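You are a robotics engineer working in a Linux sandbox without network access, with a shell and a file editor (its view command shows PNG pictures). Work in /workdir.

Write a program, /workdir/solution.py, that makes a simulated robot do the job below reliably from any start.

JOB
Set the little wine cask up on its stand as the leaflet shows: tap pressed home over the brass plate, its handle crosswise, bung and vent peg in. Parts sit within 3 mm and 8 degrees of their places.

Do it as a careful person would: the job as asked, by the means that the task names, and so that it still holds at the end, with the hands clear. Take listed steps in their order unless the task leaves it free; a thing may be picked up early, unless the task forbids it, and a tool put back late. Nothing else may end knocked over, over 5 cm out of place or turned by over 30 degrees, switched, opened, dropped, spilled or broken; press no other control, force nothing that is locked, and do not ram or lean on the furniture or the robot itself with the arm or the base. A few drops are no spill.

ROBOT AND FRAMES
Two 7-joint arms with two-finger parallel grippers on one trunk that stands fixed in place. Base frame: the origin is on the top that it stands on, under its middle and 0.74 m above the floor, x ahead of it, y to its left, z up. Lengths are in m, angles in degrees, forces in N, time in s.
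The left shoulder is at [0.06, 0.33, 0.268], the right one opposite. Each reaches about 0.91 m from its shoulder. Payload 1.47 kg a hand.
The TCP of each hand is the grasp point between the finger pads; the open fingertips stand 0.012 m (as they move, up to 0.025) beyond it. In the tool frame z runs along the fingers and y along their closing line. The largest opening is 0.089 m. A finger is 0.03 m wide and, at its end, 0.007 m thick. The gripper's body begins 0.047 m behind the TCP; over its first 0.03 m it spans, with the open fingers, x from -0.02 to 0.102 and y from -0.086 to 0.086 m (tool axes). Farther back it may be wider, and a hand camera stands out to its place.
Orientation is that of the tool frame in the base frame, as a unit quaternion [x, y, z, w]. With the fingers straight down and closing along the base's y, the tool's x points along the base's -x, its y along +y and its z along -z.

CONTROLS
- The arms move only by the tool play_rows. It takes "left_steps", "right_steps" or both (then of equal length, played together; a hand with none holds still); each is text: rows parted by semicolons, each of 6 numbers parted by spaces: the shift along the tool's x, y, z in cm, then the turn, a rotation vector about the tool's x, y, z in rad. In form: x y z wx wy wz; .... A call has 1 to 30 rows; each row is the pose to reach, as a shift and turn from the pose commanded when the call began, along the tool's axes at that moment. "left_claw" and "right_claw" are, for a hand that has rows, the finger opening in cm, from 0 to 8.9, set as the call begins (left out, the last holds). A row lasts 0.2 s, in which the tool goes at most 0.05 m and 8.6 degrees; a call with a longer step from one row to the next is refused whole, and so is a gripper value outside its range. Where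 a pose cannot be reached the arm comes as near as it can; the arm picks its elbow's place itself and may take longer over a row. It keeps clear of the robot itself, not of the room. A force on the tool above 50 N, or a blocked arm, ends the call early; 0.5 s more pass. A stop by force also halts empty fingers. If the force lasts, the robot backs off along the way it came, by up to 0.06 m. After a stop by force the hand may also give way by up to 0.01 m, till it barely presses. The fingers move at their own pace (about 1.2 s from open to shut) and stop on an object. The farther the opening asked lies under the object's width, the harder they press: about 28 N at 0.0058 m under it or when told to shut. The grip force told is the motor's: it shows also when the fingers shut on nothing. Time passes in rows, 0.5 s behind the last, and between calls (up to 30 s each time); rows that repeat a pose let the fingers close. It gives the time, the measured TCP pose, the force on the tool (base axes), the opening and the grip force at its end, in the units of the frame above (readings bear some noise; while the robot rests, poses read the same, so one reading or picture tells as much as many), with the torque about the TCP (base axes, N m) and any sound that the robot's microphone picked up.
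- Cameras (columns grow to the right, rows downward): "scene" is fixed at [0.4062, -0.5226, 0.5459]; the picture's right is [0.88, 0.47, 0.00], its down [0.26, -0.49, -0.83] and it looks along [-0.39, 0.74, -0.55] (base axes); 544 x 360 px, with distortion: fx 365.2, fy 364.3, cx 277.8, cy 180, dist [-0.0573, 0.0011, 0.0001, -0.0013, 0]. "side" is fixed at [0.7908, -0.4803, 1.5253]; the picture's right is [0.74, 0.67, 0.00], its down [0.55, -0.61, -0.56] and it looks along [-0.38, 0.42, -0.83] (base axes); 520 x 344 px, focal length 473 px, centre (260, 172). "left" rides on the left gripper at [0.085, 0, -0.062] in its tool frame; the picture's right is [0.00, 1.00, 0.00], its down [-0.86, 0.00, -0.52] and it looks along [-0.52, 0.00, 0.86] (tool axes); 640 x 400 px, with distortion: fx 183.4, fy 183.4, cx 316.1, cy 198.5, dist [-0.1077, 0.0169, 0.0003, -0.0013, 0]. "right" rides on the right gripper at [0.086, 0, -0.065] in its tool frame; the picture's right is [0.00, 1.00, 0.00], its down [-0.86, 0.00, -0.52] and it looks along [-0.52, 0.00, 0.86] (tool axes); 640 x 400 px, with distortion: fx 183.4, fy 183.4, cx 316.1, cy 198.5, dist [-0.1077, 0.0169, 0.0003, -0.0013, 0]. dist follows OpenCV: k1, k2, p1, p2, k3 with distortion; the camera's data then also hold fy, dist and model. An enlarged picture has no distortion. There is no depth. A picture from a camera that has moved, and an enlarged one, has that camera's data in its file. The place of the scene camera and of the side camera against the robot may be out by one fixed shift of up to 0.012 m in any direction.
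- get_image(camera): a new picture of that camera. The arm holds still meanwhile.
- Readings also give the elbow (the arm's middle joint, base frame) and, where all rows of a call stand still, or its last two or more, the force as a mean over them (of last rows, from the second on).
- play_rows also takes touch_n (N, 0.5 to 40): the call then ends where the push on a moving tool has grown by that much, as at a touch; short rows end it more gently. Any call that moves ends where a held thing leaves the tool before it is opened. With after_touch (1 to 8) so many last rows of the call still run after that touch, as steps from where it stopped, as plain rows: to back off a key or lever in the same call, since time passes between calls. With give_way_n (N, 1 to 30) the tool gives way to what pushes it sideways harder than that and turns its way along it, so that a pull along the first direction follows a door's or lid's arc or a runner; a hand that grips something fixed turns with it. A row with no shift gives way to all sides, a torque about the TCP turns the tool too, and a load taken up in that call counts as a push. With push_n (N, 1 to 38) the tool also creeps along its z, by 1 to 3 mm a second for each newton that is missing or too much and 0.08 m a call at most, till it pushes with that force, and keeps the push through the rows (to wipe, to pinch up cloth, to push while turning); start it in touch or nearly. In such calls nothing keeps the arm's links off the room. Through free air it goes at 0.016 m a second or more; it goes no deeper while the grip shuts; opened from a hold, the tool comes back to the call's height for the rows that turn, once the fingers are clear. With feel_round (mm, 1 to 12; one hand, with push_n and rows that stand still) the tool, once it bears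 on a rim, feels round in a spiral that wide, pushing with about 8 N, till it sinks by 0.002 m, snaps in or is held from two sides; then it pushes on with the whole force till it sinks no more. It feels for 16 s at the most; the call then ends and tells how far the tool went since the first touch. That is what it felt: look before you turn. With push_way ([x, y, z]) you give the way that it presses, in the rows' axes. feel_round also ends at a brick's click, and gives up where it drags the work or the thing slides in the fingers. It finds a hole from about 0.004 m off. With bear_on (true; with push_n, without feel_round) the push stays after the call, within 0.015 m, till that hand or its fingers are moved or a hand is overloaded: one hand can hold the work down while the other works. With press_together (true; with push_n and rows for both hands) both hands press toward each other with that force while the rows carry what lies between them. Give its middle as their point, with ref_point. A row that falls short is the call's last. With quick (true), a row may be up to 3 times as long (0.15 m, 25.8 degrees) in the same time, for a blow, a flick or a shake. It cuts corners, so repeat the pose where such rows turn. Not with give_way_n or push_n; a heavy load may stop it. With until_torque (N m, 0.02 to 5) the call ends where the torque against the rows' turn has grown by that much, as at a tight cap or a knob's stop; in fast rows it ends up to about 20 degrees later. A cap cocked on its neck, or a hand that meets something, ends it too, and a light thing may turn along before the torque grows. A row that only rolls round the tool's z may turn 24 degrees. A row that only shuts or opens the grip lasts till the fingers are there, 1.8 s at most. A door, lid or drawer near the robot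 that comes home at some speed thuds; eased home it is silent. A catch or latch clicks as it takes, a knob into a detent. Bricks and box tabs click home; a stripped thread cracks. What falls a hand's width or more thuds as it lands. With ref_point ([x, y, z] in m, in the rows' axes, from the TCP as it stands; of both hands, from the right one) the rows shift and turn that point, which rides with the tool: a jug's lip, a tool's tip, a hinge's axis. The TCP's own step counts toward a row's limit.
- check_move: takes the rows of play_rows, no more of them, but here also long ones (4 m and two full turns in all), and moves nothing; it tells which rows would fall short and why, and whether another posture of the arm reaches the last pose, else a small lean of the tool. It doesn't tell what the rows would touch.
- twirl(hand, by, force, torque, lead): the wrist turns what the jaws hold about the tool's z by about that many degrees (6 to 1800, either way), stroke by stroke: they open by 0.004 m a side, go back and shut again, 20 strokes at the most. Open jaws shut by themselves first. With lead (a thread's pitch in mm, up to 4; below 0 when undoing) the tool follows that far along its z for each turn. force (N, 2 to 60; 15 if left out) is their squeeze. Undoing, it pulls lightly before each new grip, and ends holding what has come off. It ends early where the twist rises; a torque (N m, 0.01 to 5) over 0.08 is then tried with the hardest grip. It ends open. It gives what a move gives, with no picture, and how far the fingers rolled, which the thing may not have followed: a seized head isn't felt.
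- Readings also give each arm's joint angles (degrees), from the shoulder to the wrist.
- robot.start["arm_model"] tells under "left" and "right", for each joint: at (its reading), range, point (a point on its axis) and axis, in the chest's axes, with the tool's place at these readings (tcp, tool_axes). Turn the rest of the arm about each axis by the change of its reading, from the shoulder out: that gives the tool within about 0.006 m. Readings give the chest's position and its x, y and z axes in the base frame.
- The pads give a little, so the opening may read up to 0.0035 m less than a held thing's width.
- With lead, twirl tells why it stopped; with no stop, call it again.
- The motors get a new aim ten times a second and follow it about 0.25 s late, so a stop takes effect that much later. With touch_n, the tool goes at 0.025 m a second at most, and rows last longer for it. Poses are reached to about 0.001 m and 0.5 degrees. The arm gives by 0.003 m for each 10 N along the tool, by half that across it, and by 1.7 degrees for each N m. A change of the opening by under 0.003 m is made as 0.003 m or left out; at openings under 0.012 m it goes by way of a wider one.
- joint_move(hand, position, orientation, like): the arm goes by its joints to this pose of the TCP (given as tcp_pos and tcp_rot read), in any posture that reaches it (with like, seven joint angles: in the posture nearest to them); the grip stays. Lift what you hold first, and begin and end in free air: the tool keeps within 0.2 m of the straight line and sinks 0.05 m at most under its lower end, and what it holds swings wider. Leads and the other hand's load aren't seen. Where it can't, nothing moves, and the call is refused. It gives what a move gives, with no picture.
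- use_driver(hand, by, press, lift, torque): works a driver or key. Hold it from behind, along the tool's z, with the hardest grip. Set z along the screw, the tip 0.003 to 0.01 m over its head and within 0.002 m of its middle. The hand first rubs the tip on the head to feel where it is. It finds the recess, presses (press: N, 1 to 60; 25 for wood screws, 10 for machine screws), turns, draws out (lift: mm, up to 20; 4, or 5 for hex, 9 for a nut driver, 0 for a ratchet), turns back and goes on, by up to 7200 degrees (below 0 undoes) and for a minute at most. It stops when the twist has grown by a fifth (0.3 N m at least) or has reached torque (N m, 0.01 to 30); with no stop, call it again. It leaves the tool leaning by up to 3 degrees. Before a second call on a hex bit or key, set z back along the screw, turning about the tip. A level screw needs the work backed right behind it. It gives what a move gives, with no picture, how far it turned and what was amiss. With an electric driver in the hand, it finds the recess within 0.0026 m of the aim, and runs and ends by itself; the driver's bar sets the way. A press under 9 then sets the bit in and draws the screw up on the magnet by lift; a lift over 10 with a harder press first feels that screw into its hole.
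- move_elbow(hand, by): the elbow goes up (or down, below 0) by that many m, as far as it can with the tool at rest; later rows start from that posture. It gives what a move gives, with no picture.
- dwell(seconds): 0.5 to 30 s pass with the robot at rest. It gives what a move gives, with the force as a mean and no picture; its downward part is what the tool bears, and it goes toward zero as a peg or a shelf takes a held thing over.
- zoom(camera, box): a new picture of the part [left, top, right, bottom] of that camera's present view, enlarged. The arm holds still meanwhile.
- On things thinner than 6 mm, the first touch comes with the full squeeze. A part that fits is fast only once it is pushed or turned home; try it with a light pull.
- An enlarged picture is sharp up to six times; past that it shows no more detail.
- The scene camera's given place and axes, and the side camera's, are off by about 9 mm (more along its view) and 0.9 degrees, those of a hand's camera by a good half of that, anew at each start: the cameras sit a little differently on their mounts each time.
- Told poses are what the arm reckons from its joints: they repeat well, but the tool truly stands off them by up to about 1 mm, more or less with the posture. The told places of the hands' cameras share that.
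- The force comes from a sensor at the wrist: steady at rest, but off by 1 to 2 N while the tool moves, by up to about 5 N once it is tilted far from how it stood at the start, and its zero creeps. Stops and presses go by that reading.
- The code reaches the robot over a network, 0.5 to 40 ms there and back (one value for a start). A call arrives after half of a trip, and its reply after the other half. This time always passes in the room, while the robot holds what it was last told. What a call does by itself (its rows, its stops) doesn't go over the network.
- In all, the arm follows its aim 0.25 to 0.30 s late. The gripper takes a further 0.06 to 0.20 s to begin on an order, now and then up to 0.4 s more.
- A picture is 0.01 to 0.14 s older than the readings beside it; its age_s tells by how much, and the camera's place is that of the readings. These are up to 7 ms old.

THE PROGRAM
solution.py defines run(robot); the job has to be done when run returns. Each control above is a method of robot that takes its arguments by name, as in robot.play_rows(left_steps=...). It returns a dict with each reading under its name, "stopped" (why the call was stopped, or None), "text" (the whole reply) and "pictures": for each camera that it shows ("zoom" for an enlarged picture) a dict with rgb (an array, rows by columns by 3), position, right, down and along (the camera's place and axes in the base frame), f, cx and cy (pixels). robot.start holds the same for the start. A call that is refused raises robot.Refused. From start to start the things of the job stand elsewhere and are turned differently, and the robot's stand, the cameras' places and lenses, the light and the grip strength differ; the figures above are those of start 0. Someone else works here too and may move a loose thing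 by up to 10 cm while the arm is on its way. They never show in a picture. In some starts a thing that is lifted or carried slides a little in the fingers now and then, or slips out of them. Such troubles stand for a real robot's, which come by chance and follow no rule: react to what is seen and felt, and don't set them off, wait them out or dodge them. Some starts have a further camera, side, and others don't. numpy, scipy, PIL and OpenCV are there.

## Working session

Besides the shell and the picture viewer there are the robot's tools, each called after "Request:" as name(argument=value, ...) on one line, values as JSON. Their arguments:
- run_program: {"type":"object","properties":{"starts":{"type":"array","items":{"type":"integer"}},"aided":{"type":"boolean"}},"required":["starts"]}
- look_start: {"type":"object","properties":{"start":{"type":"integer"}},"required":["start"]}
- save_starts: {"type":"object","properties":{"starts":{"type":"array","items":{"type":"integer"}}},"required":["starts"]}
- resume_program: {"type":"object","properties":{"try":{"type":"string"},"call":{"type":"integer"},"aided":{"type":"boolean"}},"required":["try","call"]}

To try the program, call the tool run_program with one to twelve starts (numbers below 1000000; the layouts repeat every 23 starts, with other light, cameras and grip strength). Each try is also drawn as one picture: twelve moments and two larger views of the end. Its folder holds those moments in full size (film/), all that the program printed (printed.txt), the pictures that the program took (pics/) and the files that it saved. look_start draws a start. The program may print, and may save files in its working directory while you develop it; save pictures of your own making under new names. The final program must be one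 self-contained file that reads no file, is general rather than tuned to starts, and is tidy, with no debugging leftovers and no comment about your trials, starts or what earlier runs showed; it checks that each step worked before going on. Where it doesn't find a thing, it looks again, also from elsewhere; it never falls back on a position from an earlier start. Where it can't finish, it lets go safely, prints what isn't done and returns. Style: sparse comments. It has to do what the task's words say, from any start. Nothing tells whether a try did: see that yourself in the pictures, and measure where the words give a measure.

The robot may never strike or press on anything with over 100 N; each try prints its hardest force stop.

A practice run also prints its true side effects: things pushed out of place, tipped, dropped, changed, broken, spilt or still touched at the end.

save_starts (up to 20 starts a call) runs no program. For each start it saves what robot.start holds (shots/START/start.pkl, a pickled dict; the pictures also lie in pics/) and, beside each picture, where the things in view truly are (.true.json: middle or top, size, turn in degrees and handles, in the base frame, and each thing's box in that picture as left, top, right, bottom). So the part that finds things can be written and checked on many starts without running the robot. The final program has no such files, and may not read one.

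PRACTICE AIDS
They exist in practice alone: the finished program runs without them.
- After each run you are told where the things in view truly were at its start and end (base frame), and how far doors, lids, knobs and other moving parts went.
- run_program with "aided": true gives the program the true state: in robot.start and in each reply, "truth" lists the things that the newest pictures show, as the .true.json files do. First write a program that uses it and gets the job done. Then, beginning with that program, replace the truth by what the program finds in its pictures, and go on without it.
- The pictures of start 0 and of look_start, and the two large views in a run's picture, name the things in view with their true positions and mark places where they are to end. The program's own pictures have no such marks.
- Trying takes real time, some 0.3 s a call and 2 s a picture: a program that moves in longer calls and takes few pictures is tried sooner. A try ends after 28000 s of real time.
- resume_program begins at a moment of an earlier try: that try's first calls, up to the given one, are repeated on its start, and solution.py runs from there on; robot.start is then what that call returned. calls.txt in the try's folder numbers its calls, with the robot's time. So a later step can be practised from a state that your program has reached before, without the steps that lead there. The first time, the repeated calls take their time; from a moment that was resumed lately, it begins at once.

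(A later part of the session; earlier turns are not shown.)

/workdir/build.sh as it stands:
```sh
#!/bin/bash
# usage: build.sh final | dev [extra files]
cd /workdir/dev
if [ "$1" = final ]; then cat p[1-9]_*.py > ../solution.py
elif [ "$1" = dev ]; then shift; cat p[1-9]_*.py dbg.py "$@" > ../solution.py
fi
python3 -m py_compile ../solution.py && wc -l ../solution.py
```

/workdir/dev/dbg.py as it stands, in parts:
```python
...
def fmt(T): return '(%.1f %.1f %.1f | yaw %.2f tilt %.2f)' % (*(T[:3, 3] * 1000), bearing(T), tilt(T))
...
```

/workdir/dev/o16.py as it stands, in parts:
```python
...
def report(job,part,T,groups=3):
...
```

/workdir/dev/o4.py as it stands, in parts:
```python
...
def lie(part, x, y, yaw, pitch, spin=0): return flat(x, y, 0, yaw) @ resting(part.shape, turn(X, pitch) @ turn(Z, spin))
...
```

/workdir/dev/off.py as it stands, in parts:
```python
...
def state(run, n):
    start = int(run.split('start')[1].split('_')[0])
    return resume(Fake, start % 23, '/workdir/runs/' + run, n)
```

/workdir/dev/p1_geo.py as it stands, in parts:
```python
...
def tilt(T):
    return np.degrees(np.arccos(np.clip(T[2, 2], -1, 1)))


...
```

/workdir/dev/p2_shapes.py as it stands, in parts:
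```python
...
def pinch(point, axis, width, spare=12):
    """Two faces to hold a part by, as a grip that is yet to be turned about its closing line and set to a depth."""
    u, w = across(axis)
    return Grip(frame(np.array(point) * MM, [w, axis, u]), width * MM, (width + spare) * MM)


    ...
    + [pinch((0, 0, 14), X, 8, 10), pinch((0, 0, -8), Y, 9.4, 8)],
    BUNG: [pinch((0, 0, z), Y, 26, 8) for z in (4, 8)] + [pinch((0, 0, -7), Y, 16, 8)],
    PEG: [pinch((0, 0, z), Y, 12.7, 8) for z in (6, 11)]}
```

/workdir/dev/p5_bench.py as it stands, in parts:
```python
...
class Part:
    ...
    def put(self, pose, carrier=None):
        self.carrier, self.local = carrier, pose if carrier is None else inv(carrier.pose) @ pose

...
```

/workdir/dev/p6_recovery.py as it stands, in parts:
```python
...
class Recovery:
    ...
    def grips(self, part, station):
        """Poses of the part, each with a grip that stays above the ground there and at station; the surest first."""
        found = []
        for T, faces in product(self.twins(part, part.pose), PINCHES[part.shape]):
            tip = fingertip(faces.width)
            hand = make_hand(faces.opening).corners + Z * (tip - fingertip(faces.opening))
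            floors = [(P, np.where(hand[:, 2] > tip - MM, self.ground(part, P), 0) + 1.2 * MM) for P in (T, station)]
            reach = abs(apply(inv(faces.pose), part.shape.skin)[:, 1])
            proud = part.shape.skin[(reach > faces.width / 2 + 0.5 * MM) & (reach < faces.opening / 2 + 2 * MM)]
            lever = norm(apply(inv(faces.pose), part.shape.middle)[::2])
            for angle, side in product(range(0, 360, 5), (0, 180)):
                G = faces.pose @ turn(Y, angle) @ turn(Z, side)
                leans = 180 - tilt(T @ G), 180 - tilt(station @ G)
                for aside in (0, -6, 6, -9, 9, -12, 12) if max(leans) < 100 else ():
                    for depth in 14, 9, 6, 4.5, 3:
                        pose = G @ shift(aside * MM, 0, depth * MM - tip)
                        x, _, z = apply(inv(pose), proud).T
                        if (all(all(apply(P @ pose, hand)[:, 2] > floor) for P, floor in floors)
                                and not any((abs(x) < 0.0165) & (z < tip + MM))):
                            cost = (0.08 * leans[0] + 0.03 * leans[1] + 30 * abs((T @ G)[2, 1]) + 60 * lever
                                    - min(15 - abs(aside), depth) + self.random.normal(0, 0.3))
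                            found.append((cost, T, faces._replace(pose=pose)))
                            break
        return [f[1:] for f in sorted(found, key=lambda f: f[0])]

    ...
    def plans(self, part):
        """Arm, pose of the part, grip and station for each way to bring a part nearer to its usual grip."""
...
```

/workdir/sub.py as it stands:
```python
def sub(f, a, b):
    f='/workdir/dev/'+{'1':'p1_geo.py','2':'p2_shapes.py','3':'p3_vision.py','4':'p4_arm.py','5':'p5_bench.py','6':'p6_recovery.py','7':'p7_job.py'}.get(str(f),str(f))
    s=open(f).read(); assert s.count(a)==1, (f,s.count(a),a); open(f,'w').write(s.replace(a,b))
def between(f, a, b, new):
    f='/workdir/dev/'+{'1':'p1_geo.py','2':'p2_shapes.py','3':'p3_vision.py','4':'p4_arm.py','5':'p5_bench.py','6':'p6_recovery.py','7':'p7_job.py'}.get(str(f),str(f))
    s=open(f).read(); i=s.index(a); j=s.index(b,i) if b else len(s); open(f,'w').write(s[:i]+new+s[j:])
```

```bash
cd /workdir && cat dev/p7_job.py; cat dev/o17.py; cat dev/off.py
```

```text
class Job(Bench):
    """The leaflet's steps; each can be begun again from wherever an earlier go at it stopped."""

    def __init__(self, robot):
        super().__init__(robot)
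        self.recovery, self.tap_home = Recovery(self), False
        self.lookouts = cycle(hanging((0.16 + 0.03 * k, 0.02 * k, 0.22), 25 * k) for k in range(4))

    def calibrate(self, arm, yaws):
        """Finds how the hand camera really sits, from views of the base all round."""
        base, sightings = self.base, []
        for yaw, z in zip(yaws, (0.12, 0.19, 0.12, 0.16)):
            self.go(arm, hanging((*base.pose[:2, 3], z), yaw) @ shift(-0.055, 0, 0))
            view = arm.close_up(apply(base.pose, BASE.points), 0.015)
            T, quality = fit([view], BASE, base.pose, spread(8, 8, 8, 0.5, 0.5, 1))
            if quality >= GOOD_MATCH:
                sightings.append((view, T))
        if len(sightings) >= 3:
            mount, T, misfit = camera_mount(sightings, BASE)
            if misfit < 0.7 * MM:
                arm.mount[:], arm.calibrated = mount, True
                return base.put(T)
        base.local = None
        raise Trouble(f"the {arm.side} camera's views of the base disagree")

    def survey(self):
        self.left.travel(PARK["left"])
        for arm, yaws in ((self.right, (-60, 20, 100, 180)), (self.left, (150, 90, 20, -45))):
            if self.base.local is None:
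                self.go(self.right, next(self.lookouts))
                found = self.spot(self.right.look(), self.base, (0.2, 0.08), 0.25, spread(3, 3, 8, 0.5, 0.5, 2))
                if not found:
                    raise Trouble("the base was not found")
                self.base.put(found[0])
            if not arm.calibrated:
                self.make_way(arm)
                self.calibrate(arm, yaws)
        self.locate(self.tray, hanging((0, -0.02, 0.16), -30))
        for part, (x, _) in self.holes.items():
            part.put(self.tray.pose @ shift(x * MM, 0, 0) @ part.rest)
        self.park(self.left)
        for saddle, side in zip(self.saddles, (1, -1)):
            saddle.carrier, saddle.local = self.rack, shift(0, side * 0.035, 0)
        self.locate(self.rack, hanging((0, 0, 0.18), 90))
        for saddle in self.saddles:
            saddle.put(saddle.pose)
        for part in self.rail, self.cask:
            self.locate(part, part.viewpoint)
        self.fixtures.append((CHOCK, self.cask.pose @ inv(self.cask.rest)))

    def note_bench(self):
        """Keeps pictures of the whole bench, against which a fallen part will show."""
        self.recovery.before = self.recovery.overview()
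        self.park(self.left)

    def fetch(self, part, above):
        """Brings a part to a spot near its place, given in the place's axes."""
        arm = part.arm
        if arm.load is not part:
            self.take(part)
            self.lift(arm)
        self.go(arm, arm.carrying(self.place(part) @ shift(*above)))
        self.check_hold(arm, (0, 0.005, 0.01, 0.015))

    def let_go(self, arm, rise):
        arm.release(self.host(arm.load))
        arm.rise(rise)

    def lower(self, arm, part, depth):
        """Sets the held part down into its place, which it enters at depth above it."""
        def goal(height):
            return arm.carrying(raised(self.place(part), height))
        arm.move(goal(depth + 0.003), 0.005, touch_n=5)
        arm.tare()
        arm.move(goal(-0.003), 0.0015, touch_n=3)
        self.check_hold(arm)
        for _ in range(2):
            if self.offset(part)[2] > 0.004:
                down = (inv(arm.aim)[:3, :3] @ -Z).tolist()
                arm.play([arm.aim] * 5, push_n=10, feel_round=2, push_way=down)
                self.check_hold(arm)
        if self.offset(part)[2] > 0.004:
            arm.move(goal(depth + 0.02), 0.005)
            raise Trouble(f"the {part.shape.name} did not go in")
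        self.press(arm, goal(0)[2, 3], 7, 12)

    def press(self, arm, level, light, firm):
        """Pushes down till the tool is at that level under the light force, or bears the firm one; then eases off."""
        anchor = arm.pose
        for _ in range(40):
            force, left = arm.force[2], arm.pose[2, 3] - level
            if force >= firm or (force >= light and left < 0.7 * MM) or left < -0.004:
                break
            arm.lean(np.clip((firm - force) / 3, 1, 2) * MM, anchor)
        for _ in range(6):
            if arm.force[2] > 3:
                arm.lean(-min(3, (arm.force[2] - 2) / 3) * MM, anchor)

    def set_on_base(self, part):
        """Fits a saddle, the rail or the cask."""
        arm = self.right
        depth = {SADDLE: 0.015, RAIL: 0.03, CASK: 0.004}[part.shape]
        self.fetch(part, (0, 0, depth + 0.035))
        if not self.measure(arm, self.base, ON_BENCH):
            self.find_base()
            raise Trouble("the base was not where it had been")
        self.lower(arm, part, depth)
        self.let_go(arm, part.hover)
        if not (self.measure(arm, self.base, ON_BENCH) and self.measure(arm, part, SEATED) and self.fitted(part)):
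            raise Trouble(f"the {part.shape.name} does not sit right")

    def make_room(self):
        """Slides the stand out by its rail where the left hand could not work between the tap and its own column."""
        def room(T):
            tcp = apply(T, (0.11, 0, 0))[:2]
            camera = tcp + 0.11 * (T @ turn(Z, -10))[:2, 0]
            return min(norm(tcp - self.left.column) - 0.131, norm(camera - self.left.column) - 0.08)
        arm, base = self.right, self.base
        if room(base.pose) > 0.008:
            return
        self.take(self.rail)
        by = next((d for d in np.arange(0.01, 0.12, 0.002) if room(shift(d) @ base.pose) > 0.018), 0.12)
        arm.move(shift(by) @ arm.aim, 0.003, touch_n=15)
        base.put(self.rail.pose @ inv(self.places[self.rail][1]))
        self.measure(arm, base, ON_BENCH)
        arm.move(arm.carrying(self.place(self.rail)), 0.002)
        self.let_go(arm, self.rail.hover)
        if not (self.measure(arm, base, ON_BENCH) and room(base.pose) > 0.008):
            raise Trouble("the stand did not slide far enough")
        for part in *self.saddles, self.rail:
            self.measure(arm, part, SEATED)

    def see_cask(self):
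        """Measures the cask and the base under it with the right hand's camera; lays it anew if it is far off."""
        arm, cask = self.right, self.cask
        if norm(self.left.pose[:2, 3] - cask.pose[:2, 3]) < 0.25:
            self.park(self.left)
        self.locate(cask, cask.viewpoint)
        T = cask.pose
        self.measure(arm, self.base, ON_BENCH)
        cask.put(T, cask.carrier)
        if norm(self.offset(cask)) > 0.008 or cask.carrier is not self.base:
            self.set_on_base(cask)

    def brace(self):
        """Sets the right fingers against the cask's rear rim."""
        arm, cask = self.right, self.cask
        self.see_cask()
        seat = cask.pose @ shift(np.clip(-self.offset(cask)[0], -MM, MM))
        brace = seat @ hanging((-0.0698, 0, -0.02), 180, 10) @ shift(0.015, 0, -fingertip(0.065))
        back = shift(*-0.02 * cask.pose[:3, 0]) @ brace
        arm.grip(0.065)
        self.go(arm, raised(back, 0.1))
        arm.move(back, 0.01, touch_n=5)
        arm.move(brace, 0.005)

    def unbrace(self):
        arm = self.right
        arm.move(shift(*-0.012 * self.cask.pose[:3, 0]) @ arm.aim, 0.004)
        arm.rise(0.1)

    def squeeze(self, step, anchor):
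        """Moves the hands toward each other along the cask, keeping the right one at anchor; tells the force."""
        left, right, axis = self.left, self.right, self.cask.pose[:3, 0]
        drift = np.clip((right.pose - anchor)[:3, 3] @ axis, -MM, MM)
        goals = shift(*-(step + drift) * axis) @ left.aim, shift(*(step - drift) * axis) @ right.aim
        stopped = left.call("play_rows", **left.rows([goals[0]] * 2), **right.rows([goals[1]] * 2))["stopped"]
        left.aim, right.aim = (left.pose, right.pose) if stopped else goals
        return max(left.force @ axis, -right.force @ axis)

    def see_head(self):
        arm, cask = self.left, self.cask
        self.go(arm, cask.pose @ hanging((0.125, 0, 0.05), -10, 10))
        if not self.measure(arm, cask, spread(1.5, 1.5, 1, 1, 0.2, 0.2), HEAD):
            raise Trouble("the tap hole was not seen")

    def insert_tap(self):
        arm, tap = self.left, self.tap

        def goal(out, dy=0, dz=0):
            return arm.carrying(self.place(tap) @ shift(out, dy * MM, dz * MM))
        if arm.load is not tap:
            arm.grip(tap.grip.opening)
            self.see_head()
        self.fetch(tap, (0.028, 0, 0.001))
        for miss in ((0, 0), (0, 0), (0, 1.3), (0, -1.3), (1.3, 0), (-1.3, 0)):
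            arm.move(goal(0.016, *miss), 0.005)
            arm.move(goal(-0.002, *miss), 0.001, touch_n=4)
            if self.offset(tap)[0] < 0.006:
                arm.unload(self.cask)
                return arm.grip(0.026)
            arm.move(goal(0.028), 0.003)
            self.check_hold(arm)
        raise Trouble("the tap did not enter its hole")

    def drive_tap(self):
        """Presses the tap home with the edge of the shut left fingers, against the right hand."""
        arm, tap, axis = self.left, self.tap, self.cask.pose[:3, 0]
        push = tap.pose @ hanging((0.009, 0, -0.002), -10, 10) @ shift(0.015, 0, -fingertip(0))
        if apart(arm.pose, push)[0] > 0.04:
            self.go(arm, shift(*0.015 * axis) @ push)
        arm.move(shift(*0.005 * axis) @ push, 0.005)
        arm.grip(0)
        arm.tare()
        arm.move(shift(*-0.005 * axis) @ push, 0.001, touch_n=3)
        anchor, force, arm.heard = self.right.pose, 0, ""
        for _ in range(24):
            self.tap_home = "snap" in arm.heard or force > 45
            if self.tap_home or (arm.pose - push)[:3, 3] @ axis < -0.012:
                break
            force = self.squeeze(min(1.5, max(0.7, (46 - force) / 5)) * MM, anchor)
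        for _ in range(10):
            if force < 3:
                break
            force = self.squeeze(-min(4, max(1, force / 2.5)) * MM, anchor)
        arm.move(shift(*0.005 * axis) @ arm.aim, 0.004)
        arm.rise(0.05)

    def set_tap(self):
        arm, tap = self.left, self.tap
        if not (self.tap_home and tap.carrier is self.cask):
            self.brace()
            try:
                if tap.carrier is not self.cask:
                    self.insert_tap()
                self.drive_tap()
            finally:
                self.unbrace()
        arm.grip(0.03)
        self.measure(arm, self.cask, spread(1.5, 1.5, 1, 0.2, 0.2, 0.2), HEAD)
        self.check_fitted(tap, hanging((0.033, -0.004, 0.069), -10, 10), spread(1, 0.4, 0.4, 2, 1, 1))
        if not self.tap_home:
            raise Trouble("the tap did not snap home")

    def centre_cask(self):
        """Eases the cask back by its lugs if it has shifted on its saddles."""
        arm, cask = self.right, self.cask
        self.see_cask()
        for limit in (1.4, 1.8, 2.2):
            if abs(self.offset(cask)[0]) < limit * MM and self.fitted(cask):
                return self.park(arm)
            self.take(cask)
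            goal = arm.carrying(self.place(cask))
            arm.play([raised(goal, height * MM) for height in (0, 1, 2, 3, 3, 3, 3, 2, 1, 0, 0)])
            self.let_go(arm, cask.hover)
            self.see_cask()
        raise Trouble("the cask does not sit right")

    def see_host(self, part):
        """Measures the part that is to take this one, with the left hand's camera."""
        arm, host = self.left, self.host(part)
        T = self.place(part)
        self.go(arm, flat(*T[:3, 3], bearing(self.cask.pose)) @ hanging((-0.01, 0, 0.08), 0))
        if host is not self.cask:
            self.measure(arm, self.cask, SEATED * 0.7, HEAD if host is self.tap else CASK)
        if not self.measure(arm, host, SEATED if host is self.cask else spread(0.7, 0.7, 0.3, 1, 0.5, 0.5)):
            self.centre_cask()
            raise Trouble(f"the {host.shape.name} was not where it had been")

    def feed(self, part, depth, stop, limit, entered):
        """Lowers a small part into its hole, till it is stop above its place or, below entered, meets that force."""
        arm = self.left
        for k in range(4):
            if arm.load is not part or k == 2:
                self.see_host(part)
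            self.fetch(part, (0, 0, depth + 0.02))
            arm.move(arm.carrying(raised(self.place(part), depth + 0.004)), 0.005)
            self.check_hold(arm)
            self.ease_down(arm, self.place(part), np.r_[np.arange(depth, stop + MM, -0.002), stop], limit)
            self.check_hold(arm)
            if self.offset(part)[2] < entered:
                return
            arm.move(arm.carrying(raised(self.place(part), depth + 0.006)), 0.003)
        raise Trouble(f"the {part.shape.name} did not enter its hole")

    def check_fitted(self, part, viewpoint, sigma):
        """Looks at a fitting in its place, from another side if need be."""
        arm, host = self.left, self.host(part)
        for yaw in (0, -25, -50):
            part.put(self.place(part), host)
            self.go(arm, flat(*part.pose[:3, 3], bearing(self.cask.pose) + yaw) @ viewpoint)
            seen = self.measure(arm, part, sigma)
            if seen and self.fitted(part):
                return
        if not seen:
            part.put(part.pose)
            part.lost = True
        raise Trouble(f"the {part.shape.name} does not sit right")

    def set_handle(self):
        """The handle sits loosely, and a push on the tap would tip the cask: it is let go just above its seat."""
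        arm, handle = self.left, self.handle
        if not self.fitted(handle):
            self.feed(handle, 0.016, 0.001, 1.2, 0.005)
            self.let_go(arm, 0.05)
        self.check_fitted(handle, hanging((0.01, 0, 0.08), 0), spread(0.5, 0.5, 2, 0.5, 0.5, 6))

    def set_plug(self, part):
        """Starts the bung or the vent peg in its hole and presses it down with the shut fingers."""
        arm, host = self.left, self.host(part)
        depth, top = -part.shape.corners[:, 2].min(), part.shape.corners[:, 2].max()
        above = hanging((0, 0, top + fingertip(0)), 0)
        if part.carrier is not host:
            self.feed(part, depth, 0.002, 8 if part is self.bung else 4, depth - 0.002)
            arm.unload(host)
            arm.grip(part.grip.width + 0.008)
            arm.move(raised(part.pose @ above, 0.005))
        else:
            self.go(arm, raised(part.pose @ above, 0.005))
        arm.grip(0)
        arm.tare()
        arm.move(raised(self.place(part) @ above, -0.002), 0.0015, touch_n=3)
        self.press(arm, (self.place(part) @ above)[2, 3], 25 if part is self.bung else 12, 44)
        arm.rise(0.034, 0.008)
        arm.grip(0.03)
        self.check_fitted(part, hanging((0.01, 0, 0.08), 0), spread(0.5, 0.5, 2, 0.5, 0.5, 0))

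    def recover(self, failures):
        """Sets fallen parts up again; a part that keeps failing is put down, to be gripped afresh."""
        for arm in self.left, self.right:
            if arm.load and (arm.load.lost or failures in (2, 5)):
                self.put_back(arm)
        for part in self.parts:
            if part.lost:
                self.recovery.set_up(part)

    def persist(self, name, step):
        """Begins a step again after each trouble; tells whether it got done."""
        troubles = []
        while len(troubles) < 7 and sum(isinstance(t, Lost) for t in troubles) < 2:
            try:
                self.recover(len(troubles))
                step()
                return True
            except Trouble as trouble:
                print(f"{name}: {trouble}")
                troubles.append(trouble)
        return False

    def steps(self):
        return [("looking round", self.survey),
                ("a look over the bench", self.note_bench),
                *((f"{which} saddle in its slot", partial(self.set_on_base, saddle))
                  for which, saddle in zip(("front", "rear"), self.saddles)),
                ("rail in the saddles", partial(self.set_on_base, self.rail)),
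                ("room at the tap's end", self.make_room),
                ("cask on the saddles", partial(self.set_on_base, self.cask)),
                ("a second look over the bench", self.note_bench),
                ("tap pressed home", self.set_tap),
                ("cask in the middle", self.centre_cask),
                ("handle in the tap", self.set_handle),
                ("bung in", partial(self.set_plug, self.bung)),
                ("vent peg in", partial(self.set_plug, self.peg)),
                ("last look at the handle", self.set_handle),
                ("last look at the cask", self.centre_cask)]


def run(robot):
    job = Job(robot)
    steps = job.steps()
    for k, (name, step) in enumerate(steps):
        if not job.persist(name, step):
            print("Not done:", "; ".join(name for name, _ in steps[k:]))
            break
    for arm in job.left, job.right:
        attempt(job.put_back, arm)
        attempt(job.park, arm)
from o16 import *
job=state('034_start9',407); report(job,job.bung,lie(job.bung,.284,.58,135,90),1)
job=state('034_start5',245); report(job,job.handle,lie(job.handle,.171,.297,216,103,90),5)
job=state('034_start0',191); report(job,job.tap,lie(job.tap,.160,.309,147,174),5)
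"""offline harness: the job's state from a run, without a robot"""
import os, pickle, time, glob, sys
os.environ['OMP_NUM_THREADS'] = os.environ['OPENBLAS_NUM_THREADS'] = '1'
_src = ''.join(open(f).read() for f in sorted(glob.glob('/workdir/dev/p[1-9]_*.py')))
exec(compile(_src, 'sol', 'exec'))
_n = [0]
exec(open('/workdir/dev/res.py').read())
np.set_printoptions(precision=2, suppress=True, linewidth=200)
def fmt(T): return '(%.1f %.1f %.1f | yaw %.0f tilt %.0f)' % (*(T[:3, 3] * 1000), bearing(T), tilt(T))
class Fake: start = {}
def state(run, n):
    start = int(run.split('start')[1].split('_')[0])
    return resume(Fake, start % 23, '/workdir/runs/' + run, n)
```

```bash
cd /workdir && cat dev/o16.py; cat dev/o13.py; cat dev/e22.py; cat dev/which.json; cat dev/res.py; cat dev/dbg.py; cat rv.sh
```

```text
from o4 import *
from collections import Counter
def why(R,arm,part,tool,opening):
    for s,P in R.obstacles(part):
        if min(gap(make_hand(opening),raised(tool,h),[(s,P)]) for h in (0,.015,.05))<=.5*MM: return 'hand:'+s.name
    q=arm.posture(tool); links=list(arm.chain(q)); (elbow,_),(wrist,along),_,(fl,_)=arm.joints[3:]
    fa=apply(links[3],[wrist,wrist+(elbow-wrist)@along*along]); limb=np.linspace(fa[0],[fa[1],apply(links[6],fl)],8)
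    d,a=apart(tool,arm.forward(q)); lim=min(np.minimum(q-arm.limits[0],arm.limits[1]-q))
    if d>MM or a>.3 or lim<3: return 'ik'
    if limb[...,2].min()<.07: return 'low'
    for s,P in R.bench.others(part)+R.bench.fixtures:
        if clearance(limb,[(s,P)]).min()<.085: return 'limb:'+s.name
    return 'ok'
def report(job,part,T,groups=3):
    R=job.recovery; part.put(T); part.lost=True; print(part.shape.name,fmt(T))
    for S in islice(filter(None,R.stations(part)),groups):
        G=R.grips(part,S[0]); ok=[(T,g) for T,g in G[:300] if R.passes(part,T,g) and R.passes(part,S[0],g)]
        print(' station',len(S),fmt(S[0]),len(G),len(ok))
        by={}
        for T,g in ok: by.setdefault((round(g.width*1000),round(180-tilt(T@g.pose)),round(180-tilt(S[0]@g.pose))),[]).append((T,g))
        for key in sorted(by)[::max(1,len(by)//9)]:
            picks=[why(R,job.left,part,T@g.pose,g.opening) for T,g in by[key]]
            good=[g for (T,g),w in zip(by[key],picks) if w=='ok']
            print('   ',key,dict(Counter(picks)),dict(Counter(why(R,job.left,part,s@good[0].pose,good[0].opening) for s in S[:24])) if good else '')
if __name__=='__main__':
    job=state('034_start9',407); report(job,job.bung,lie(job.bung,.284,.58,135,90),1)
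    job=state('034_start5',245); report(job,job.handle,lie(job.handle,.171,.297,126,103,90),3)
from o4 import *
# chains of plans from random landings
rng = np.random.default_rng(int(sys.argv[1])); run = sys.argv[2]
ns = sorted(int(f.split('state')[-1][:-4]) for f in glob.glob(f'/workdir/runs/{run}/state*.pkl'))
WAYS = {'tap': [(91, 0), (91, 180)], 'handle': [(103, 90)] * 2, 'bung': [(65, 0), (180, 0), (65, 0)], 'peg': [(88, 0)] * 2, 'rail': [(90, 0)] * 2, 'saddle': [(90, 0)] * 2}
for name in sys.argv[3:]:
    for way in WAYS[name]:
        for _ in range(2):
            job = state(run, ns[1] if name == 'saddle' else ns[3] if name == 'rail' else ns[7]); part = job.saddles[0] if name == 'saddle' else getattr(job, name); R = job.recovery
            if part in job.holes:
                for p in job.holes:
                    if p is part: break
                    p.put(job.place(p), job.host(p))
            c = part.pose[:2, 3]; part.taken_from = part.pose; part.lost = True
            for _ in range(99):
                T = lie(part, *(c + rng.normal(0, .045, 2)), rng.uniform(0, 360), *way)
                if clearance(apply(T, part.shape.skin), R.obstacles(part)).min() > 0 and T[0, 3] < R.reach_ahead + .03: break
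            part.put(T); t = time.time(); out = '%s %s (%.0f %.0f)' % (name, way, *(T[:2, 3] * 1000))
            for k in range(4):
                p = next(R.plans(part), None)
                if p is None: out += ' NO PLAN'; break
                out += ' %s w%.0f %.0f/%.0f>(%.0f %.0f %.0f t%.0f)' % (p[0].side[0], p[2].width * 1000, 180 - tilt(p[1] @ p[2].pose), 180 - tilt(p[3] @ p[2].pose), *(p[3][:3, 3] * 1000), tilt(p[3]))
                S = p[3]
                if R.in_hole(part, S) or any(R.ready(part, T) for T in R.twins(part, S)): out += ' OK'; break
                if part is job.bung and abs(tilt(S) - 90) < 5: S = shift(*S[:2, 3]) @ resting(BUNG, turn(np.cross(Z, S[:3, 2]), -25) @ shift(*-S[:3, 3]) @ S)
                if part is job.handle and abs(tilt(S) - 90) < 5 and abs(S[2, 1]) < .5: S = shift(*S[:2, 3]) @ resting(HANDLE, turn(np.cross(Z, S[:3, 2]), 13) @ shift(*-S[:3, 3]) @ S)
                part.put(S)
            print(out, '%.0fs' % (time.time() - t), flush=True)


# experiment: the whole job, with staged drops in fetch
import traceback, os, json
_cfg = json.load(open('/workdir/dev/which.json'))
_rng = np.random.default_rng(int.from_bytes(os.urandom(4), 'little'))
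_todo = list(_rng.permutation(_cfg['parts'])[:_cfg.get('count', 9)])
def _name(job, part): return 'saddle%d' % job.saddles.index(part) if part in job.saddles else part.shape.name.split()[-1]
_fetch = Job.fetch
def fetch(job, part, above):
    arm = part.arm
    if _name(job, part) not in _todo or arm.load is part:
        return _fetch(job, part, above)
    _todo.remove(_name(job, part))
    job.take(part); job.lift(arm); arm.rise(_rng.uniform(0.0, 0.05))
    transit = _rng.random() < _cfg.get('transit', 0.4)
    if transit:
        T = shift(*_rng.uniform(0.1, 0.5) * (job.place(part) - part.pose)[:2, 3]) @ arm.aim @ turn(Z, _rng.uniform(-20, 20))
        attempt(job.go, arm, T)
    arm.move(shift(*_rng.normal(0, 0.003, 2)) @ arm.aim @ twist(np.r_[0, 0, 0, np.radians(_rng.normal(0, 4, 3))]))
    hold = arm.hold; arm.unload(); part.lost = True
    arm.grip(min(0.088, hold.width + 0.012)); log('DROPPED', part.shape.name, 'transit' if transit else 'above', fmt(part.pose), '#%d' % _n[0])
    _save(job)
    raise Trouble('staged drop')
Job.fetch = fetch
_set_up, _fails = Recovery.set_up, []
class Abort(Exception): pass
def set_up(self, part):
    n0 = _n[0]
    try: _set_up(self, part)
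    except Trouble as e:
        log('RESULT fail', part.shape.name, 'calls %d-%d' % (n0, _n[0]), e); _fails.append(1)
        if isinstance(e, Lost) or len(_fails) > 3: raise Abort
        raise
    log('RESULT ok', part.shape.name, 'calls %d-%d' % (n0, _n[0]))
Recovery.set_up = set_up
if 'resume' in _cfg:
    _Job, _run = Job, run
    def run(robot):
        global Job
        start, folder, n, first = _cfg['resume']
        job = resume(robot, start, folder, n)
        steps = job.steps(); steps = steps[[name for name, _ in steps].index(first):]
        job.steps = lambda: steps
        Job = lambda robot: job
        _run(robot)
_run2 = run
def run(robot):
    try: _run2(robot)
    except Abort: print('ABORTED')
{"parts":["tap","handle","bung","peg"],"count":2,"transit":0.4}


def resume(robot, start, folder, n):
    st = pickle.load(open(f'/workdir/shots/{start}/start.pkl', 'rb'))
    now = dict(robot.start)
    class R: pass
    r = R(); r.start = st
    job = Job(r)
    for a in (job.left, job.right):
        a.robot = robot; a.readings.update({k: v for k, v in now.items() if k != 'pictures'}); a.aim = a.pose; a.calibrated = True
    S = pickle.load(open(f'{folder}/state{n}.pkl', 'rb'))
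    job.left.mount[:], job.right.mount[:] = S['mounts']
    for p, (c, T, taken, lost) in zip(job.parts, S['parts']):
        p.local, p.taken_from, p.lost = T, taken, lost
        p.carrier = None if c is None else getattr(job, c) if isinstance(c, str) else job.parts[c]
        if isinstance(c, str): p.carrier.load, p.carrier.hold, p.carrier.source = p, p.grip, taken @ p.grip.pose
    job.fixtures += [(CHOCK, T) for T in S['fixtures'][1:]]
    job.tap_home = S['tap_home']
    before = S['before']
    if isinstance(before, str): before = pickle.load(open(f'{folder}/{before}', 'rb'))['before']
    job.recovery.before = [View(p, getattr(job, side).mount, tool, opening) for (p, tool, opening), (side, _) in zip(before, LOOKOUTS)]
    _n[0] = n
    return job


# ---------------- development hooks (not part of the final program) ----------------
import pickle, base64, time as _time
np.set_printoptions(precision=2, suppress=True, linewidth=200)
_n = [0]; _last = [None]
def fmt(T): return '(%.1f %.1f %.1f | yaw %.2f tilt %.2f)' % (*(T[:3, 3] * 1000), bearing(T), tilt(T))
def tw(T):
    v = untwist(T); return '[%.2f %.2f %.2f | %.2f %.2f %.2f]' % (*(v[:3] * 1000), *np.degrees(v[3:]))
def log(*a):
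    with open('log.txt', 'a') as f: print(*a, file=f)
_call = Arm.call
def _logged(self, control, **args):
    try:
        r = _call(self, control, **args)
    except Exception as e:
        if 'left the fingers' in str(e): _n[0] += 1
        log('   EXC #%d' % _n[0], self.side, control, fmt(self.pose), str(e)[:300], '|', str(self.readings.get('stopped'))[:100], self.heard); raise
    _n[0] += 1
    if control in ('zoom', 'get_image'): return r
    o = {k: v for k, v in args.items() if not k.endswith('steps') and k not in ('hand', 'like', 'orientation', 'position')}
    log('   #%d t=%.1f' % (_n[0], r['time']), self.side[0], control[:5], o, fmt(self.pose), 'F', self.read('ft_force'), 'M', self.read('wrist_torque'),
        'op %.1f/%.0fN' % (self.opening * 1000, self.read('grip_force')), r.get('stopped') or '',
        self.read('joint angles').round(0) if control == 'joint_move' else '')
    if r.get('heard'): log('      HEARD', r['heard'])
    for k in ('short', 'felt', 'slid'):
        if k in r['text']:
            i = r['text'].index(k); log('      text:', r['text'][max(0, i - 100):i + 160].replace('\n', ' / ')); break
    return r
Arm.call = _logged
_view = View.__init__
def _keep(self, picture, *a, **k):
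    _view(self, picture, *a, **k); self.picture = picture; self.n = _n[0]; _last[0] = self
View.__init__ = _keep
_fit = fit
_k = [0]; _tried = []
def fit(views, shape, T, sigma, others=()):
    found, m = _fit(views, shape, T, sigma, others)
    _k[0] += 1; _tried.append((found, m))
    with open('fits.pkl', 'ab') as f:
        pickle.dump((_k[0], [(v.n, v.mount.copy(), v.tool, v.opening) for v in views], shape.name, T, sigma, [(s.name, P) for s, P in others], found, m), f)
    return found, m
def overlay(v, shape, T, others, m, tag=''):
    im = np.ascontiguousarray(np.asarray(v.picture['rgb'])[:, :, ::-1]).copy()
    uv, n = v.trace(shape, T, others)[:2]
    if len(uv):
        o, st = v.nearest_edges(uv, n, 2)
        for u, a, b in zip(uv, o, st):
            cv2.circle(im, tuple(int(round(c * 16)) for c in u), 16, (0, 255, 0) if abs(a) < 1.2 and b > .3 else (255, 0, 255), -1, cv2.LINE_AA, 4)
    cv2.putText(im, '#%d %s %.2f' % (v.n, shape.name, m), (5, 392), 0, .6, (0, 255, 255), 2)
    cv2.imwrite('v%03d%s.jpg' % (v.n, tag), im, [1, 88])
_measure = Job.measure
def measure(self, arm, part, sigma, shape=None, *a, **k):
    before = part.pose; _tried.clear(); k0 = _k[0] + 1
    q = _measure(self, arm, part, sigma, shape, *a, **k)
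    T, m = (part.pose, q) if q else max(_tried, key=lambda f: f[1])
    log('  %s v%03d' % ('see' if q else 'MISS', _n[0]), ('held ' if arm.load is part else '') + (shape or part.shape).name, fmt(T), 'm %.2f' % m, 'moved', tw(inv(before) @ T), 'fit%d' % k0)
    overlay(_last[0], shape or part.shape, T, self.others(part), m)
    return q
Job.measure = measure
_spot = Job.spot
def spot(self, view, part, *a, **k):
    _tried.clear(); r = _spot(self, view, part, *a, **k)
    log('  spot v%03d' % view.n, part.shape.name, *['%s %.2f' % (fmt(T), m) for T, m in _tried], '->', len(r))
    return r
Job.spot = spot

_go = Job.go
def go(self, arm, T):
    if self.base.known:
        g = gap(make_hand(round(arm.opening, 3)), T, self.others(arm.load))
        if g < 0.002: log('  GAP %.1f' % (g * 1000), arm.side, fmt(T))
    return _go(self, arm, T)
Job.go = go
_tumbled = tumbled
def tumbled(views, shape, period, spot, radius, others, guesses):
    t0 = _time.process_time()
    T, m = _tumbled(views, shape, period, spot, radius, others, guesses)
    log('  tumbled', shape.name, 'views', [v.n for v in views], 'spot', spot * 1000, 'r %.0f' % (radius * 1000), '->', fmt(T), 'x-axis', T[:3, 0], 'm %.2f' % m, '%.1fs' % (_time.process_time() - t0))
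    for v in views: overlay(v, shape, T, others, m)
    return T, m
_plans = Recovery.plans
def plans(self, part):
    t0 = _time.process_time()
    for arm, T, grip, station in _plans(self, part):
        log('  plan', arm.side, 'part', fmt(T), 'tool', fmt(T @ grip.pose), 'w %.0f' % (grip.width * 1000), 'station', fmt(station), 'tool', fmt(station @ grip.pose), '%.1fs' % (_time.process_time() - t0))
        yield arm, T, grip, station
    log('  no more plans %.1fs' % (_time.process_time() - t0))
Recovery.plans = plans

def _wrap(cls, name):
    f = getattr(cls, name)
    def g(self, *a, **k):
        label = ' '.join(x.shape.name for x in a if isinstance(x, Part))
        log('>>', name, label, '#%d' % _n[0])
        try:
            return f(self, *a, **k)
        except Trouble as e:
            log('!!', name, e); raise
        finally:
            if name in _STEPS:
                log('== after', name, label, '#%d' % _n[0], *['%s %s' % (p.shape.name, tw(inv(self.place(p)) @ p.pose)) for p in self.places if p.carrier is self.places[p][0] and p.known and (not label or p in a)])
                _save(self)
    setattr(cls, name, g)
def _save(job):
    ix = lambda c: None if c is None else c.side if isinstance(c, Arm) else job.parts.index(c)
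    pickle.dump(dict(mounts=(job.left.mount, job.right.mount), parts=[(ix(p.carrier), p.local, p.taken_from, p.lost) for p in job.parts],
                     fixtures=[T for _, T in job.fixtures], tap_home=job.tap_home,
                     before=[(v.picture, v.tool, v.opening) for v in job.recovery.before] if _n[0] and not _same(job) else _where[0]), open('state%d.pkl' % _n[0], 'wb'))
_seen, _where = [None], [None]
def _same(job):
    if job.recovery.before is _seen[0]: return True
    _seen[0], _where[0] = job.recovery.before, 'state%d.pkl' % _n[0]
    return False
_STEPS = ('survey', 'note_bench', 'set_on_base', 'make_room', 'set_tap', 'centre_cask', 'set_handle', 'set_plug')
for _name in _STEPS + ('take', 'lower', 'brace', 'insert_tap', 'drive_tap', 'feed', 'calibrate', 'search', 'put_back'):
    _wrap(Job, _name)
for _name in ('find', 'drag', 'pick_up', 'set_down', 'set_up', 'overview'):
    _wrap(Recovery, _name)
_cm = camera_mount
def camera_mount(*a):
    r = _cm(*a); log('  mount', tw(r[0]), fmt(r[1]), 'misfit %.2f' % (r[2] * 1000)); return r
#!/bin/bash
# recovery log digest
for d in "$@"; do echo "--- $d"; grep -E "DROPPED|RESULT|tumbled|plan|drag|^!! (find|pick|set_down|take|put)|MISS|GAP|EXC|>> (overview)" runs/$d/log.txt | ./sl.sh | sed -E 's/ views \[([0-9]+)[^]]*\]/ v\1/; s/x-axis \[[^]]*\] //; s/ m 0\.([0-9]+)/ m\1/; s/([0-9])\.[0-9]*([] )])/\1\2/g; s/ \| / /g; s/the (left|right) arm refused: it found no way there.*/REFUSED/; s/ (yaw|tilt) / /g' | cut -c1-150 | uniq; done
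```

```bash
cd /workdir && python3 - <<'E'
import sys; sys.path.insert(0,'/workdir')
from sub import *
sub(2,"BUNG: [pinch((0, 0, z), Y, 26, 8) for z in (4, 8)]","BUNG: [pinch((0, 0, z), Y, 26, 8) for z in (4, 8, 11)]")
sub(6,"for aside in (0, -6, 6, -9, 9, -12, 12) if max(leans) < 100 else ():","for aside in range(-12, 13, 3) if max(leans) < 100 else ():")
E
cd dev && cat o4.py | head -30; cat > o17.py <<'E'
from o16 import *
job=state('034_start9',407); t=time.time(); report(job,job.bung,lie(job.bung,.284,.58,135,90),1); print(time.time()-t)
for yaw in range(0,360,45):
    job.bung.put(lie(job.bung,.284,.58,yaw,90)); t=time.time()
    p=next(job.recovery.plans(job.bung),None)
    print(yaw, p and (p[0].side, p[2].width, round(180 - tilt(p[1] @ p[2].pose)), round(180 - tilt(p[3] @ p[2].pose)), fmt(p[3])), '%.0fs'%(time.time()-t), flush=True)
E
timeout 560 python3 o17.py
```

```text
from off import *
def show(job, part, T, name):
    part.put(T); part.lost = True; t = time.time(); n = 0
    for p in islice(job.recovery.plans(part), 2): n += 1; print(name, p[0].side, 'pick', fmt(p[1] @ p[2].pose), 'w', p[2].width, 'station', fmt(p[3]), 'tool', fmt(p[3] @ p[2].pose), '%.0fs' % (time.time() - t))
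    if not n: print(name, 'NO PLAN %.0fs' % (time.time() - t))
def lie(part, x, y, yaw, pitch, spin=0): return flat(x, y, 0, yaw) @ resting(part.shape, turn(X, pitch) @ turn(Z, spin))
if __name__ == '__main__':
    for run, n in (('028_start14', 61), ('028_start3', 60)):
        n = int(sorted(glob.glob(f'/workdir/runs/{run}/state*.pkl'), key=lambda f: int(f.split('state')[1][:-4]))[1].split('state')[1][:-4])
        for name, T in (('handle', (.26, .33, 30, 103, 90)), ('handle', (.29, .5, 120, 180, 0)), ('bung', (.28, .507, 0, 180)), ('bung', (.28, .4, 70, 90)), ('peg', (.28, .437, 176, 88)), ('peg', (.12, .55, 60, 88))):
            job = state(run, n); part = getattr(job, name)
            for p in job.holes:
                if p is part: break
                p.local = None
            show(job, part, lie(part, *T), name)
bung (284.4 580.4 13.0 | yaw 135 tilt 90)
 station 24 (223.8 476.6 24.8 | yaw 90 tilt 0) 114 114
    (26, 5, 85) {'ok': 6} {'hand:base': 3, 'hand:tray': 11, 'hand:trunk': 2, 'ik': 4, 'low': 2, 'hand:vent peg': 2}
    (26, 10, 80) {'ok': 22} {'hand:tray': 12, 'hand:vent peg': 2, 'ik': 3, 'low': 3, 'hand:trunk': 2, 'hand:base': 2}
    (26, 15, 75) {'ok': 22} {'hand:tray': 14, 'hand:vent peg': 1, 'limb:back of the bench': 3, 'ik': 2, 'low': 2, 'hand:trunk': 2}
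    (26, 20, 70) {'ok': 16} {'limb:tray': 3, 'hand:vent peg': 4, 'ik': 3, 'limb:back of the bench': 3, 'low': 6, 'hand:trunk': 5}
    (26, 25, 65) {'ok': 6} {'limb:base': 4, 'hand:trunk': 5, 'ik': 1, 'ok': 5, 'limb:back of the bench': 5, 'hand:vent peg': 4}
    (26, 30, 60) {'ok': 2} {'limb:saddle': 3, 'hand:trunk': 5, 'ok': 9, 'limb:back of the bench': 7}
    (26, 35, 55) {'ok': 2} {'limb:back of the bench': 7, 'ok': 9, 'hand:trunk': 5, 'limb:cask': 1, 'limb:saddle': 2}
    (26, 45, 45) {'ok': 2} {'ok': 10, 'limb:back of the bench': 6, 'hand:trunk': 4, 'limb:cask': 1, 'hand:tray': 3}
    (26, 50, 40) {'ik': 4} 
    (26, 55, 35) {'ik': 2} 
    (26, 60, 30) {'ik': 4} 
    (26, 65, 25) {'ik': 10} 
    (26, 70, 20) {'ik': 12} 
    (26, 75, 15) {'ik': 4} 
25.81883144378662
0 ('left', 0.026000000000000002, 25, 65, '(223.8 476.6 24.8 | yaw 75 tilt 0)') 10s
45 ('left', 0.026000000000000002, 25, 65, '(223.8 476.6 24.8 | yaw 75 tilt 0)') 11s
90 ('left', 0.026000000000000002, 25, 65, '(223.8 476.6 24.8 | yaw 75 tilt 0)') 11s
135 ('left', 0.026000000000000002, 25, 65, '(223.8 476.6 24.8 | yaw 75 tilt 0)') 9s
180 ('left', 0.026000000000000002, 30, 60, '(223.8 476.6 24.8 | yaw 75 tilt 0)') 11s
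225 ('left', 0.026000000000000002, 25, 65, '(223.8 476.6 24.8 | yaw 165 tilt 0)') 13s
270 ('left', 0.026000000000000002, 25, 65, '(223.8 476.6 24.8 | yaw 165 tilt 0)') 11s
315 ('left', 0.026000000000000002, 25, 65, '(223.8 476.6 24.8 | yaw 75 tilt 0)') 11s
```

```bash
cd /workdir && echo '{"parts":["bung","peg"],"count":2,"transit":0.5}' > dev/which.json && ./build.sh dev res.py e22.py
```

```text
2081 ../solution.py
```

Request:
run_program(starts=[9,2,12,16], aided=true)

```text
start 9: the program ran to its end; ended at 1435 s after 805 calls; force stops 0; side effects: none; picture: runs/035_start9/film.png
truly, at the start (base frame, m): cask stand base middle [0.267, 0.157, 0.01], turned 85.0 degrees; cask saddle middle [0.21, -0.12, 0.034], turned 90.0 degrees; cask saddle middle [0.14, -0.12, 0.034], turned 90.0 degrees; notched rail middle [0.293, -0.164, 0.01], turned 63.0 degrees; little wine cask middle [0.06, 0.15, 0.07], turned -180.0 degrees; tap handle middle [0.225, 0.42, 0.02], turned -180.0 degrees; wooden bung middle [0.225, 0.475, 0.018], turned 90.0 degrees; vent peg middle [0.225, 0.525, 0.019], turned 90.0 degrees; brass tap middle [0.225, 0.345, 0.022], turned -180.0 degrees
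truly, at the end (base frame, m): cask stand base middle [0.267, 0.157, 0.01], turned 85.0 degrees; cask saddle middle [0.269, 0.173, 0.039], turned 175.0 degrees; cask saddle middle [0.261, 0.092, 0.039], turned 175.0 degrees; notched rail middle [0.264, 0.132, 0.037], turned 84.0 degrees; little wine cask middle [0.265, 0.133, 0.115], turned 174.0 degrees; tap handle middle [0.274, 0.229, 0.098], turned 174.0 degrees; wooden bung middle [0.265, 0.134, 0.155], turned -156.0 degrees; vent peg middle [0.127, 0.287, 0.006], turned 130.0 degrees; brass tap middle [0.272, 0.209, 0.075], turned 174.0 degrees; leaflet middle [-0.193, 0.034, 0.133], turned 87.0 degrees
bung in: staged drop
bung in: the bung is no longer where it was
vent peg in: staged drop
vent peg in: the vent peg left the fingers
vent peg in: the left hand was stopped on its way
ABORTED

start 2: the program ran to its end; ended at 916 s after 570 calls; force stops 0; side effects: none; picture: runs/035_start2/film.png
truly, at the start (base frame, m): cask stand base middle [0.239, 0.109, 0.01], turned 117.0 degrees; cask saddle middle [0.21, -0.12, 0.034], turned 90.0 degrees; cask saddle middle [0.14, -0.12, 0.034], turned 90.0 degrees; notched rail middle [0.263, -0.13, 0.01], turned 102.0 degrees; little wine cask middle [0.06, 0.15, 0.07], turned -180.0 degrees; tap handle middle [0.225, 0.42, 0.02], turned -180.0 degrees; wooden bung middle [0.225, 0.475, 0.018], turned 90.0 degrees; vent peg middle [0.225, 0.525, 0.019], turned 90.0 degrees; brass tap middle [0.225, 0.345, 0.022], turned -180.0 degrees
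truly, at the end (base frame, m): cask stand base middle [0.239, 0.109, 0.01], turned 117.0 degrees; cask saddle middle [0.232, 0.122, 0.039], turned -153.0 degrees; cask saddle middle [0.268, 0.05, 0.039], turned -153.0 degrees; notched rail middle [0.25, 0.086, 0.037], turned 117.0 degrees; little wine cask middle [0.25, 0.086, 0.116], turned -154.0 degrees; tap handle middle [0.208, 0.172, 0.098], turned -154.0 degrees; wooden bung middle [0.25, 0.087, 0.155], turned -121.0 degrees; vent peg middle [0.25, 0.087, 0.169], turned 141.0 degrees; brass tap middle [0.216, 0.154, 0.075], turned -154.0 degrees
bung in: staged drop
vent peg in: staged drop

start 12: the program ran to its end; ended at 737 s after 426 calls; force stops 0; side effects: tcask bung on the floor; picture: runs/035_start12/film.png
truly, at the start (base frame, m): cask stand base middle [0.244, 0.121, 0.01], turned 72.0 degrees; cask saddle middle [0.21, -0.12, 0.034], turned 90.0 degrees; cask saddle middle [0.14, -0.12, 0.034], turned 90.0 degrees; notched rail middle [0.288, -0.086, 0.01], turned 96.0 degrees; little wine cask middle [0.06, 0.15, 0.07], turned -180.0 degrees; tap handle middle [0.225, 0.42, 0.02], turned -180.0 degrees; wooden bung middle [0.225, 0.475, 0.018], turned 90.0 degrees; vent peg middle [0.225, 0.525, 0.019], turned 90.0 degrees; brass tap middle [0.225, 0.345, 0.022], turned -180.0 degrees
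truly, at the end (base frame, m): cask stand base middle [0.243, 0.121, 0.01], turned 72.0 degrees; cask saddle middle [0.248, 0.135, 0.039], turned 162.0 degrees; cask saddle middle [0.223, 0.059, 0.039], turned 162.0 degrees; notched rail middle [0.235, 0.097, 0.037], turned 72.0 degrees; little wine cask middle [0.235, 0.097, 0.116], turned 162.0 degrees; tap handle middle [0.264, 0.188, 0.098], turned 162.0 degrees; wooden bung middle [0.523, 0.404, -0.727], turned -150.0 degrees; vent peg middle [0.225, 0.525, 0.019], turned 90.0 degrees; brass tap middle [0.258, 0.169, 0.075], turned 162.0 degrees
cask on the saddles: the cask left the fingers
bung in: staged drop
ABORTED

start 16: the program ran to its end; ended at 1217 s after 715 calls; force stops 0; side effects: none; picture: runs/035_start16/film.png
truly, at the start (base frame, m): cask stand base middle [0.205, 0.171, 0.01], turned 84.0 degrees; cask saddle middle [0.16, -0.12, 0.034], turned 90.0 degrees; cask saddle middle [0.09, -0.12, 0.034], turned 90.0 degrees; notched rail middle [0.245, -0.026, 0.01], turned 114.0 degrees; little wine cask middle [0.01, 0.15, 0.07], turned -180.0 degrees; tap handle middle [0.175, 0.42, 0.02], turned -180.0 degrees; wooden bung middle [0.175, 0.475, 0.018], turned 90.0 degrees; vent peg middle [0.175, 0.525, 0.019], turned 90.0 degrees; brass tap middle [0.175, 0.345, 0.022], turned -180.0 degrees
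truly, at the end (base frame, m): cask stand base middle [0.205, 0.171, 0.01], turned 84.0 degrees; cask saddle middle [0.206, 0.186, 0.039], turned 174.0 degrees; cask saddle middle [0.198, 0.106, 0.039], turned 174.0 degrees; notched rail middle [0.201, 0.146, 0.037], turned 84.0 degrees; little wine cask middle [0.202, 0.147, 0.116], turned 175.0 degrees; tap handle middle [0.211, 0.243, 0.098], turned 175.0 degrees; wooden bung middle [0.202, 0.147, 0.155], turned 114.0 degrees; vent peg middle [0.202, 0.147, 0.169], turned 72.0 degrees; brass tap middle [0.209, 0.222, 0.075], turned 175.0 degrees
bung in: staged drop
bung in: the bung left the fingers
vent peg in: staged drop
```

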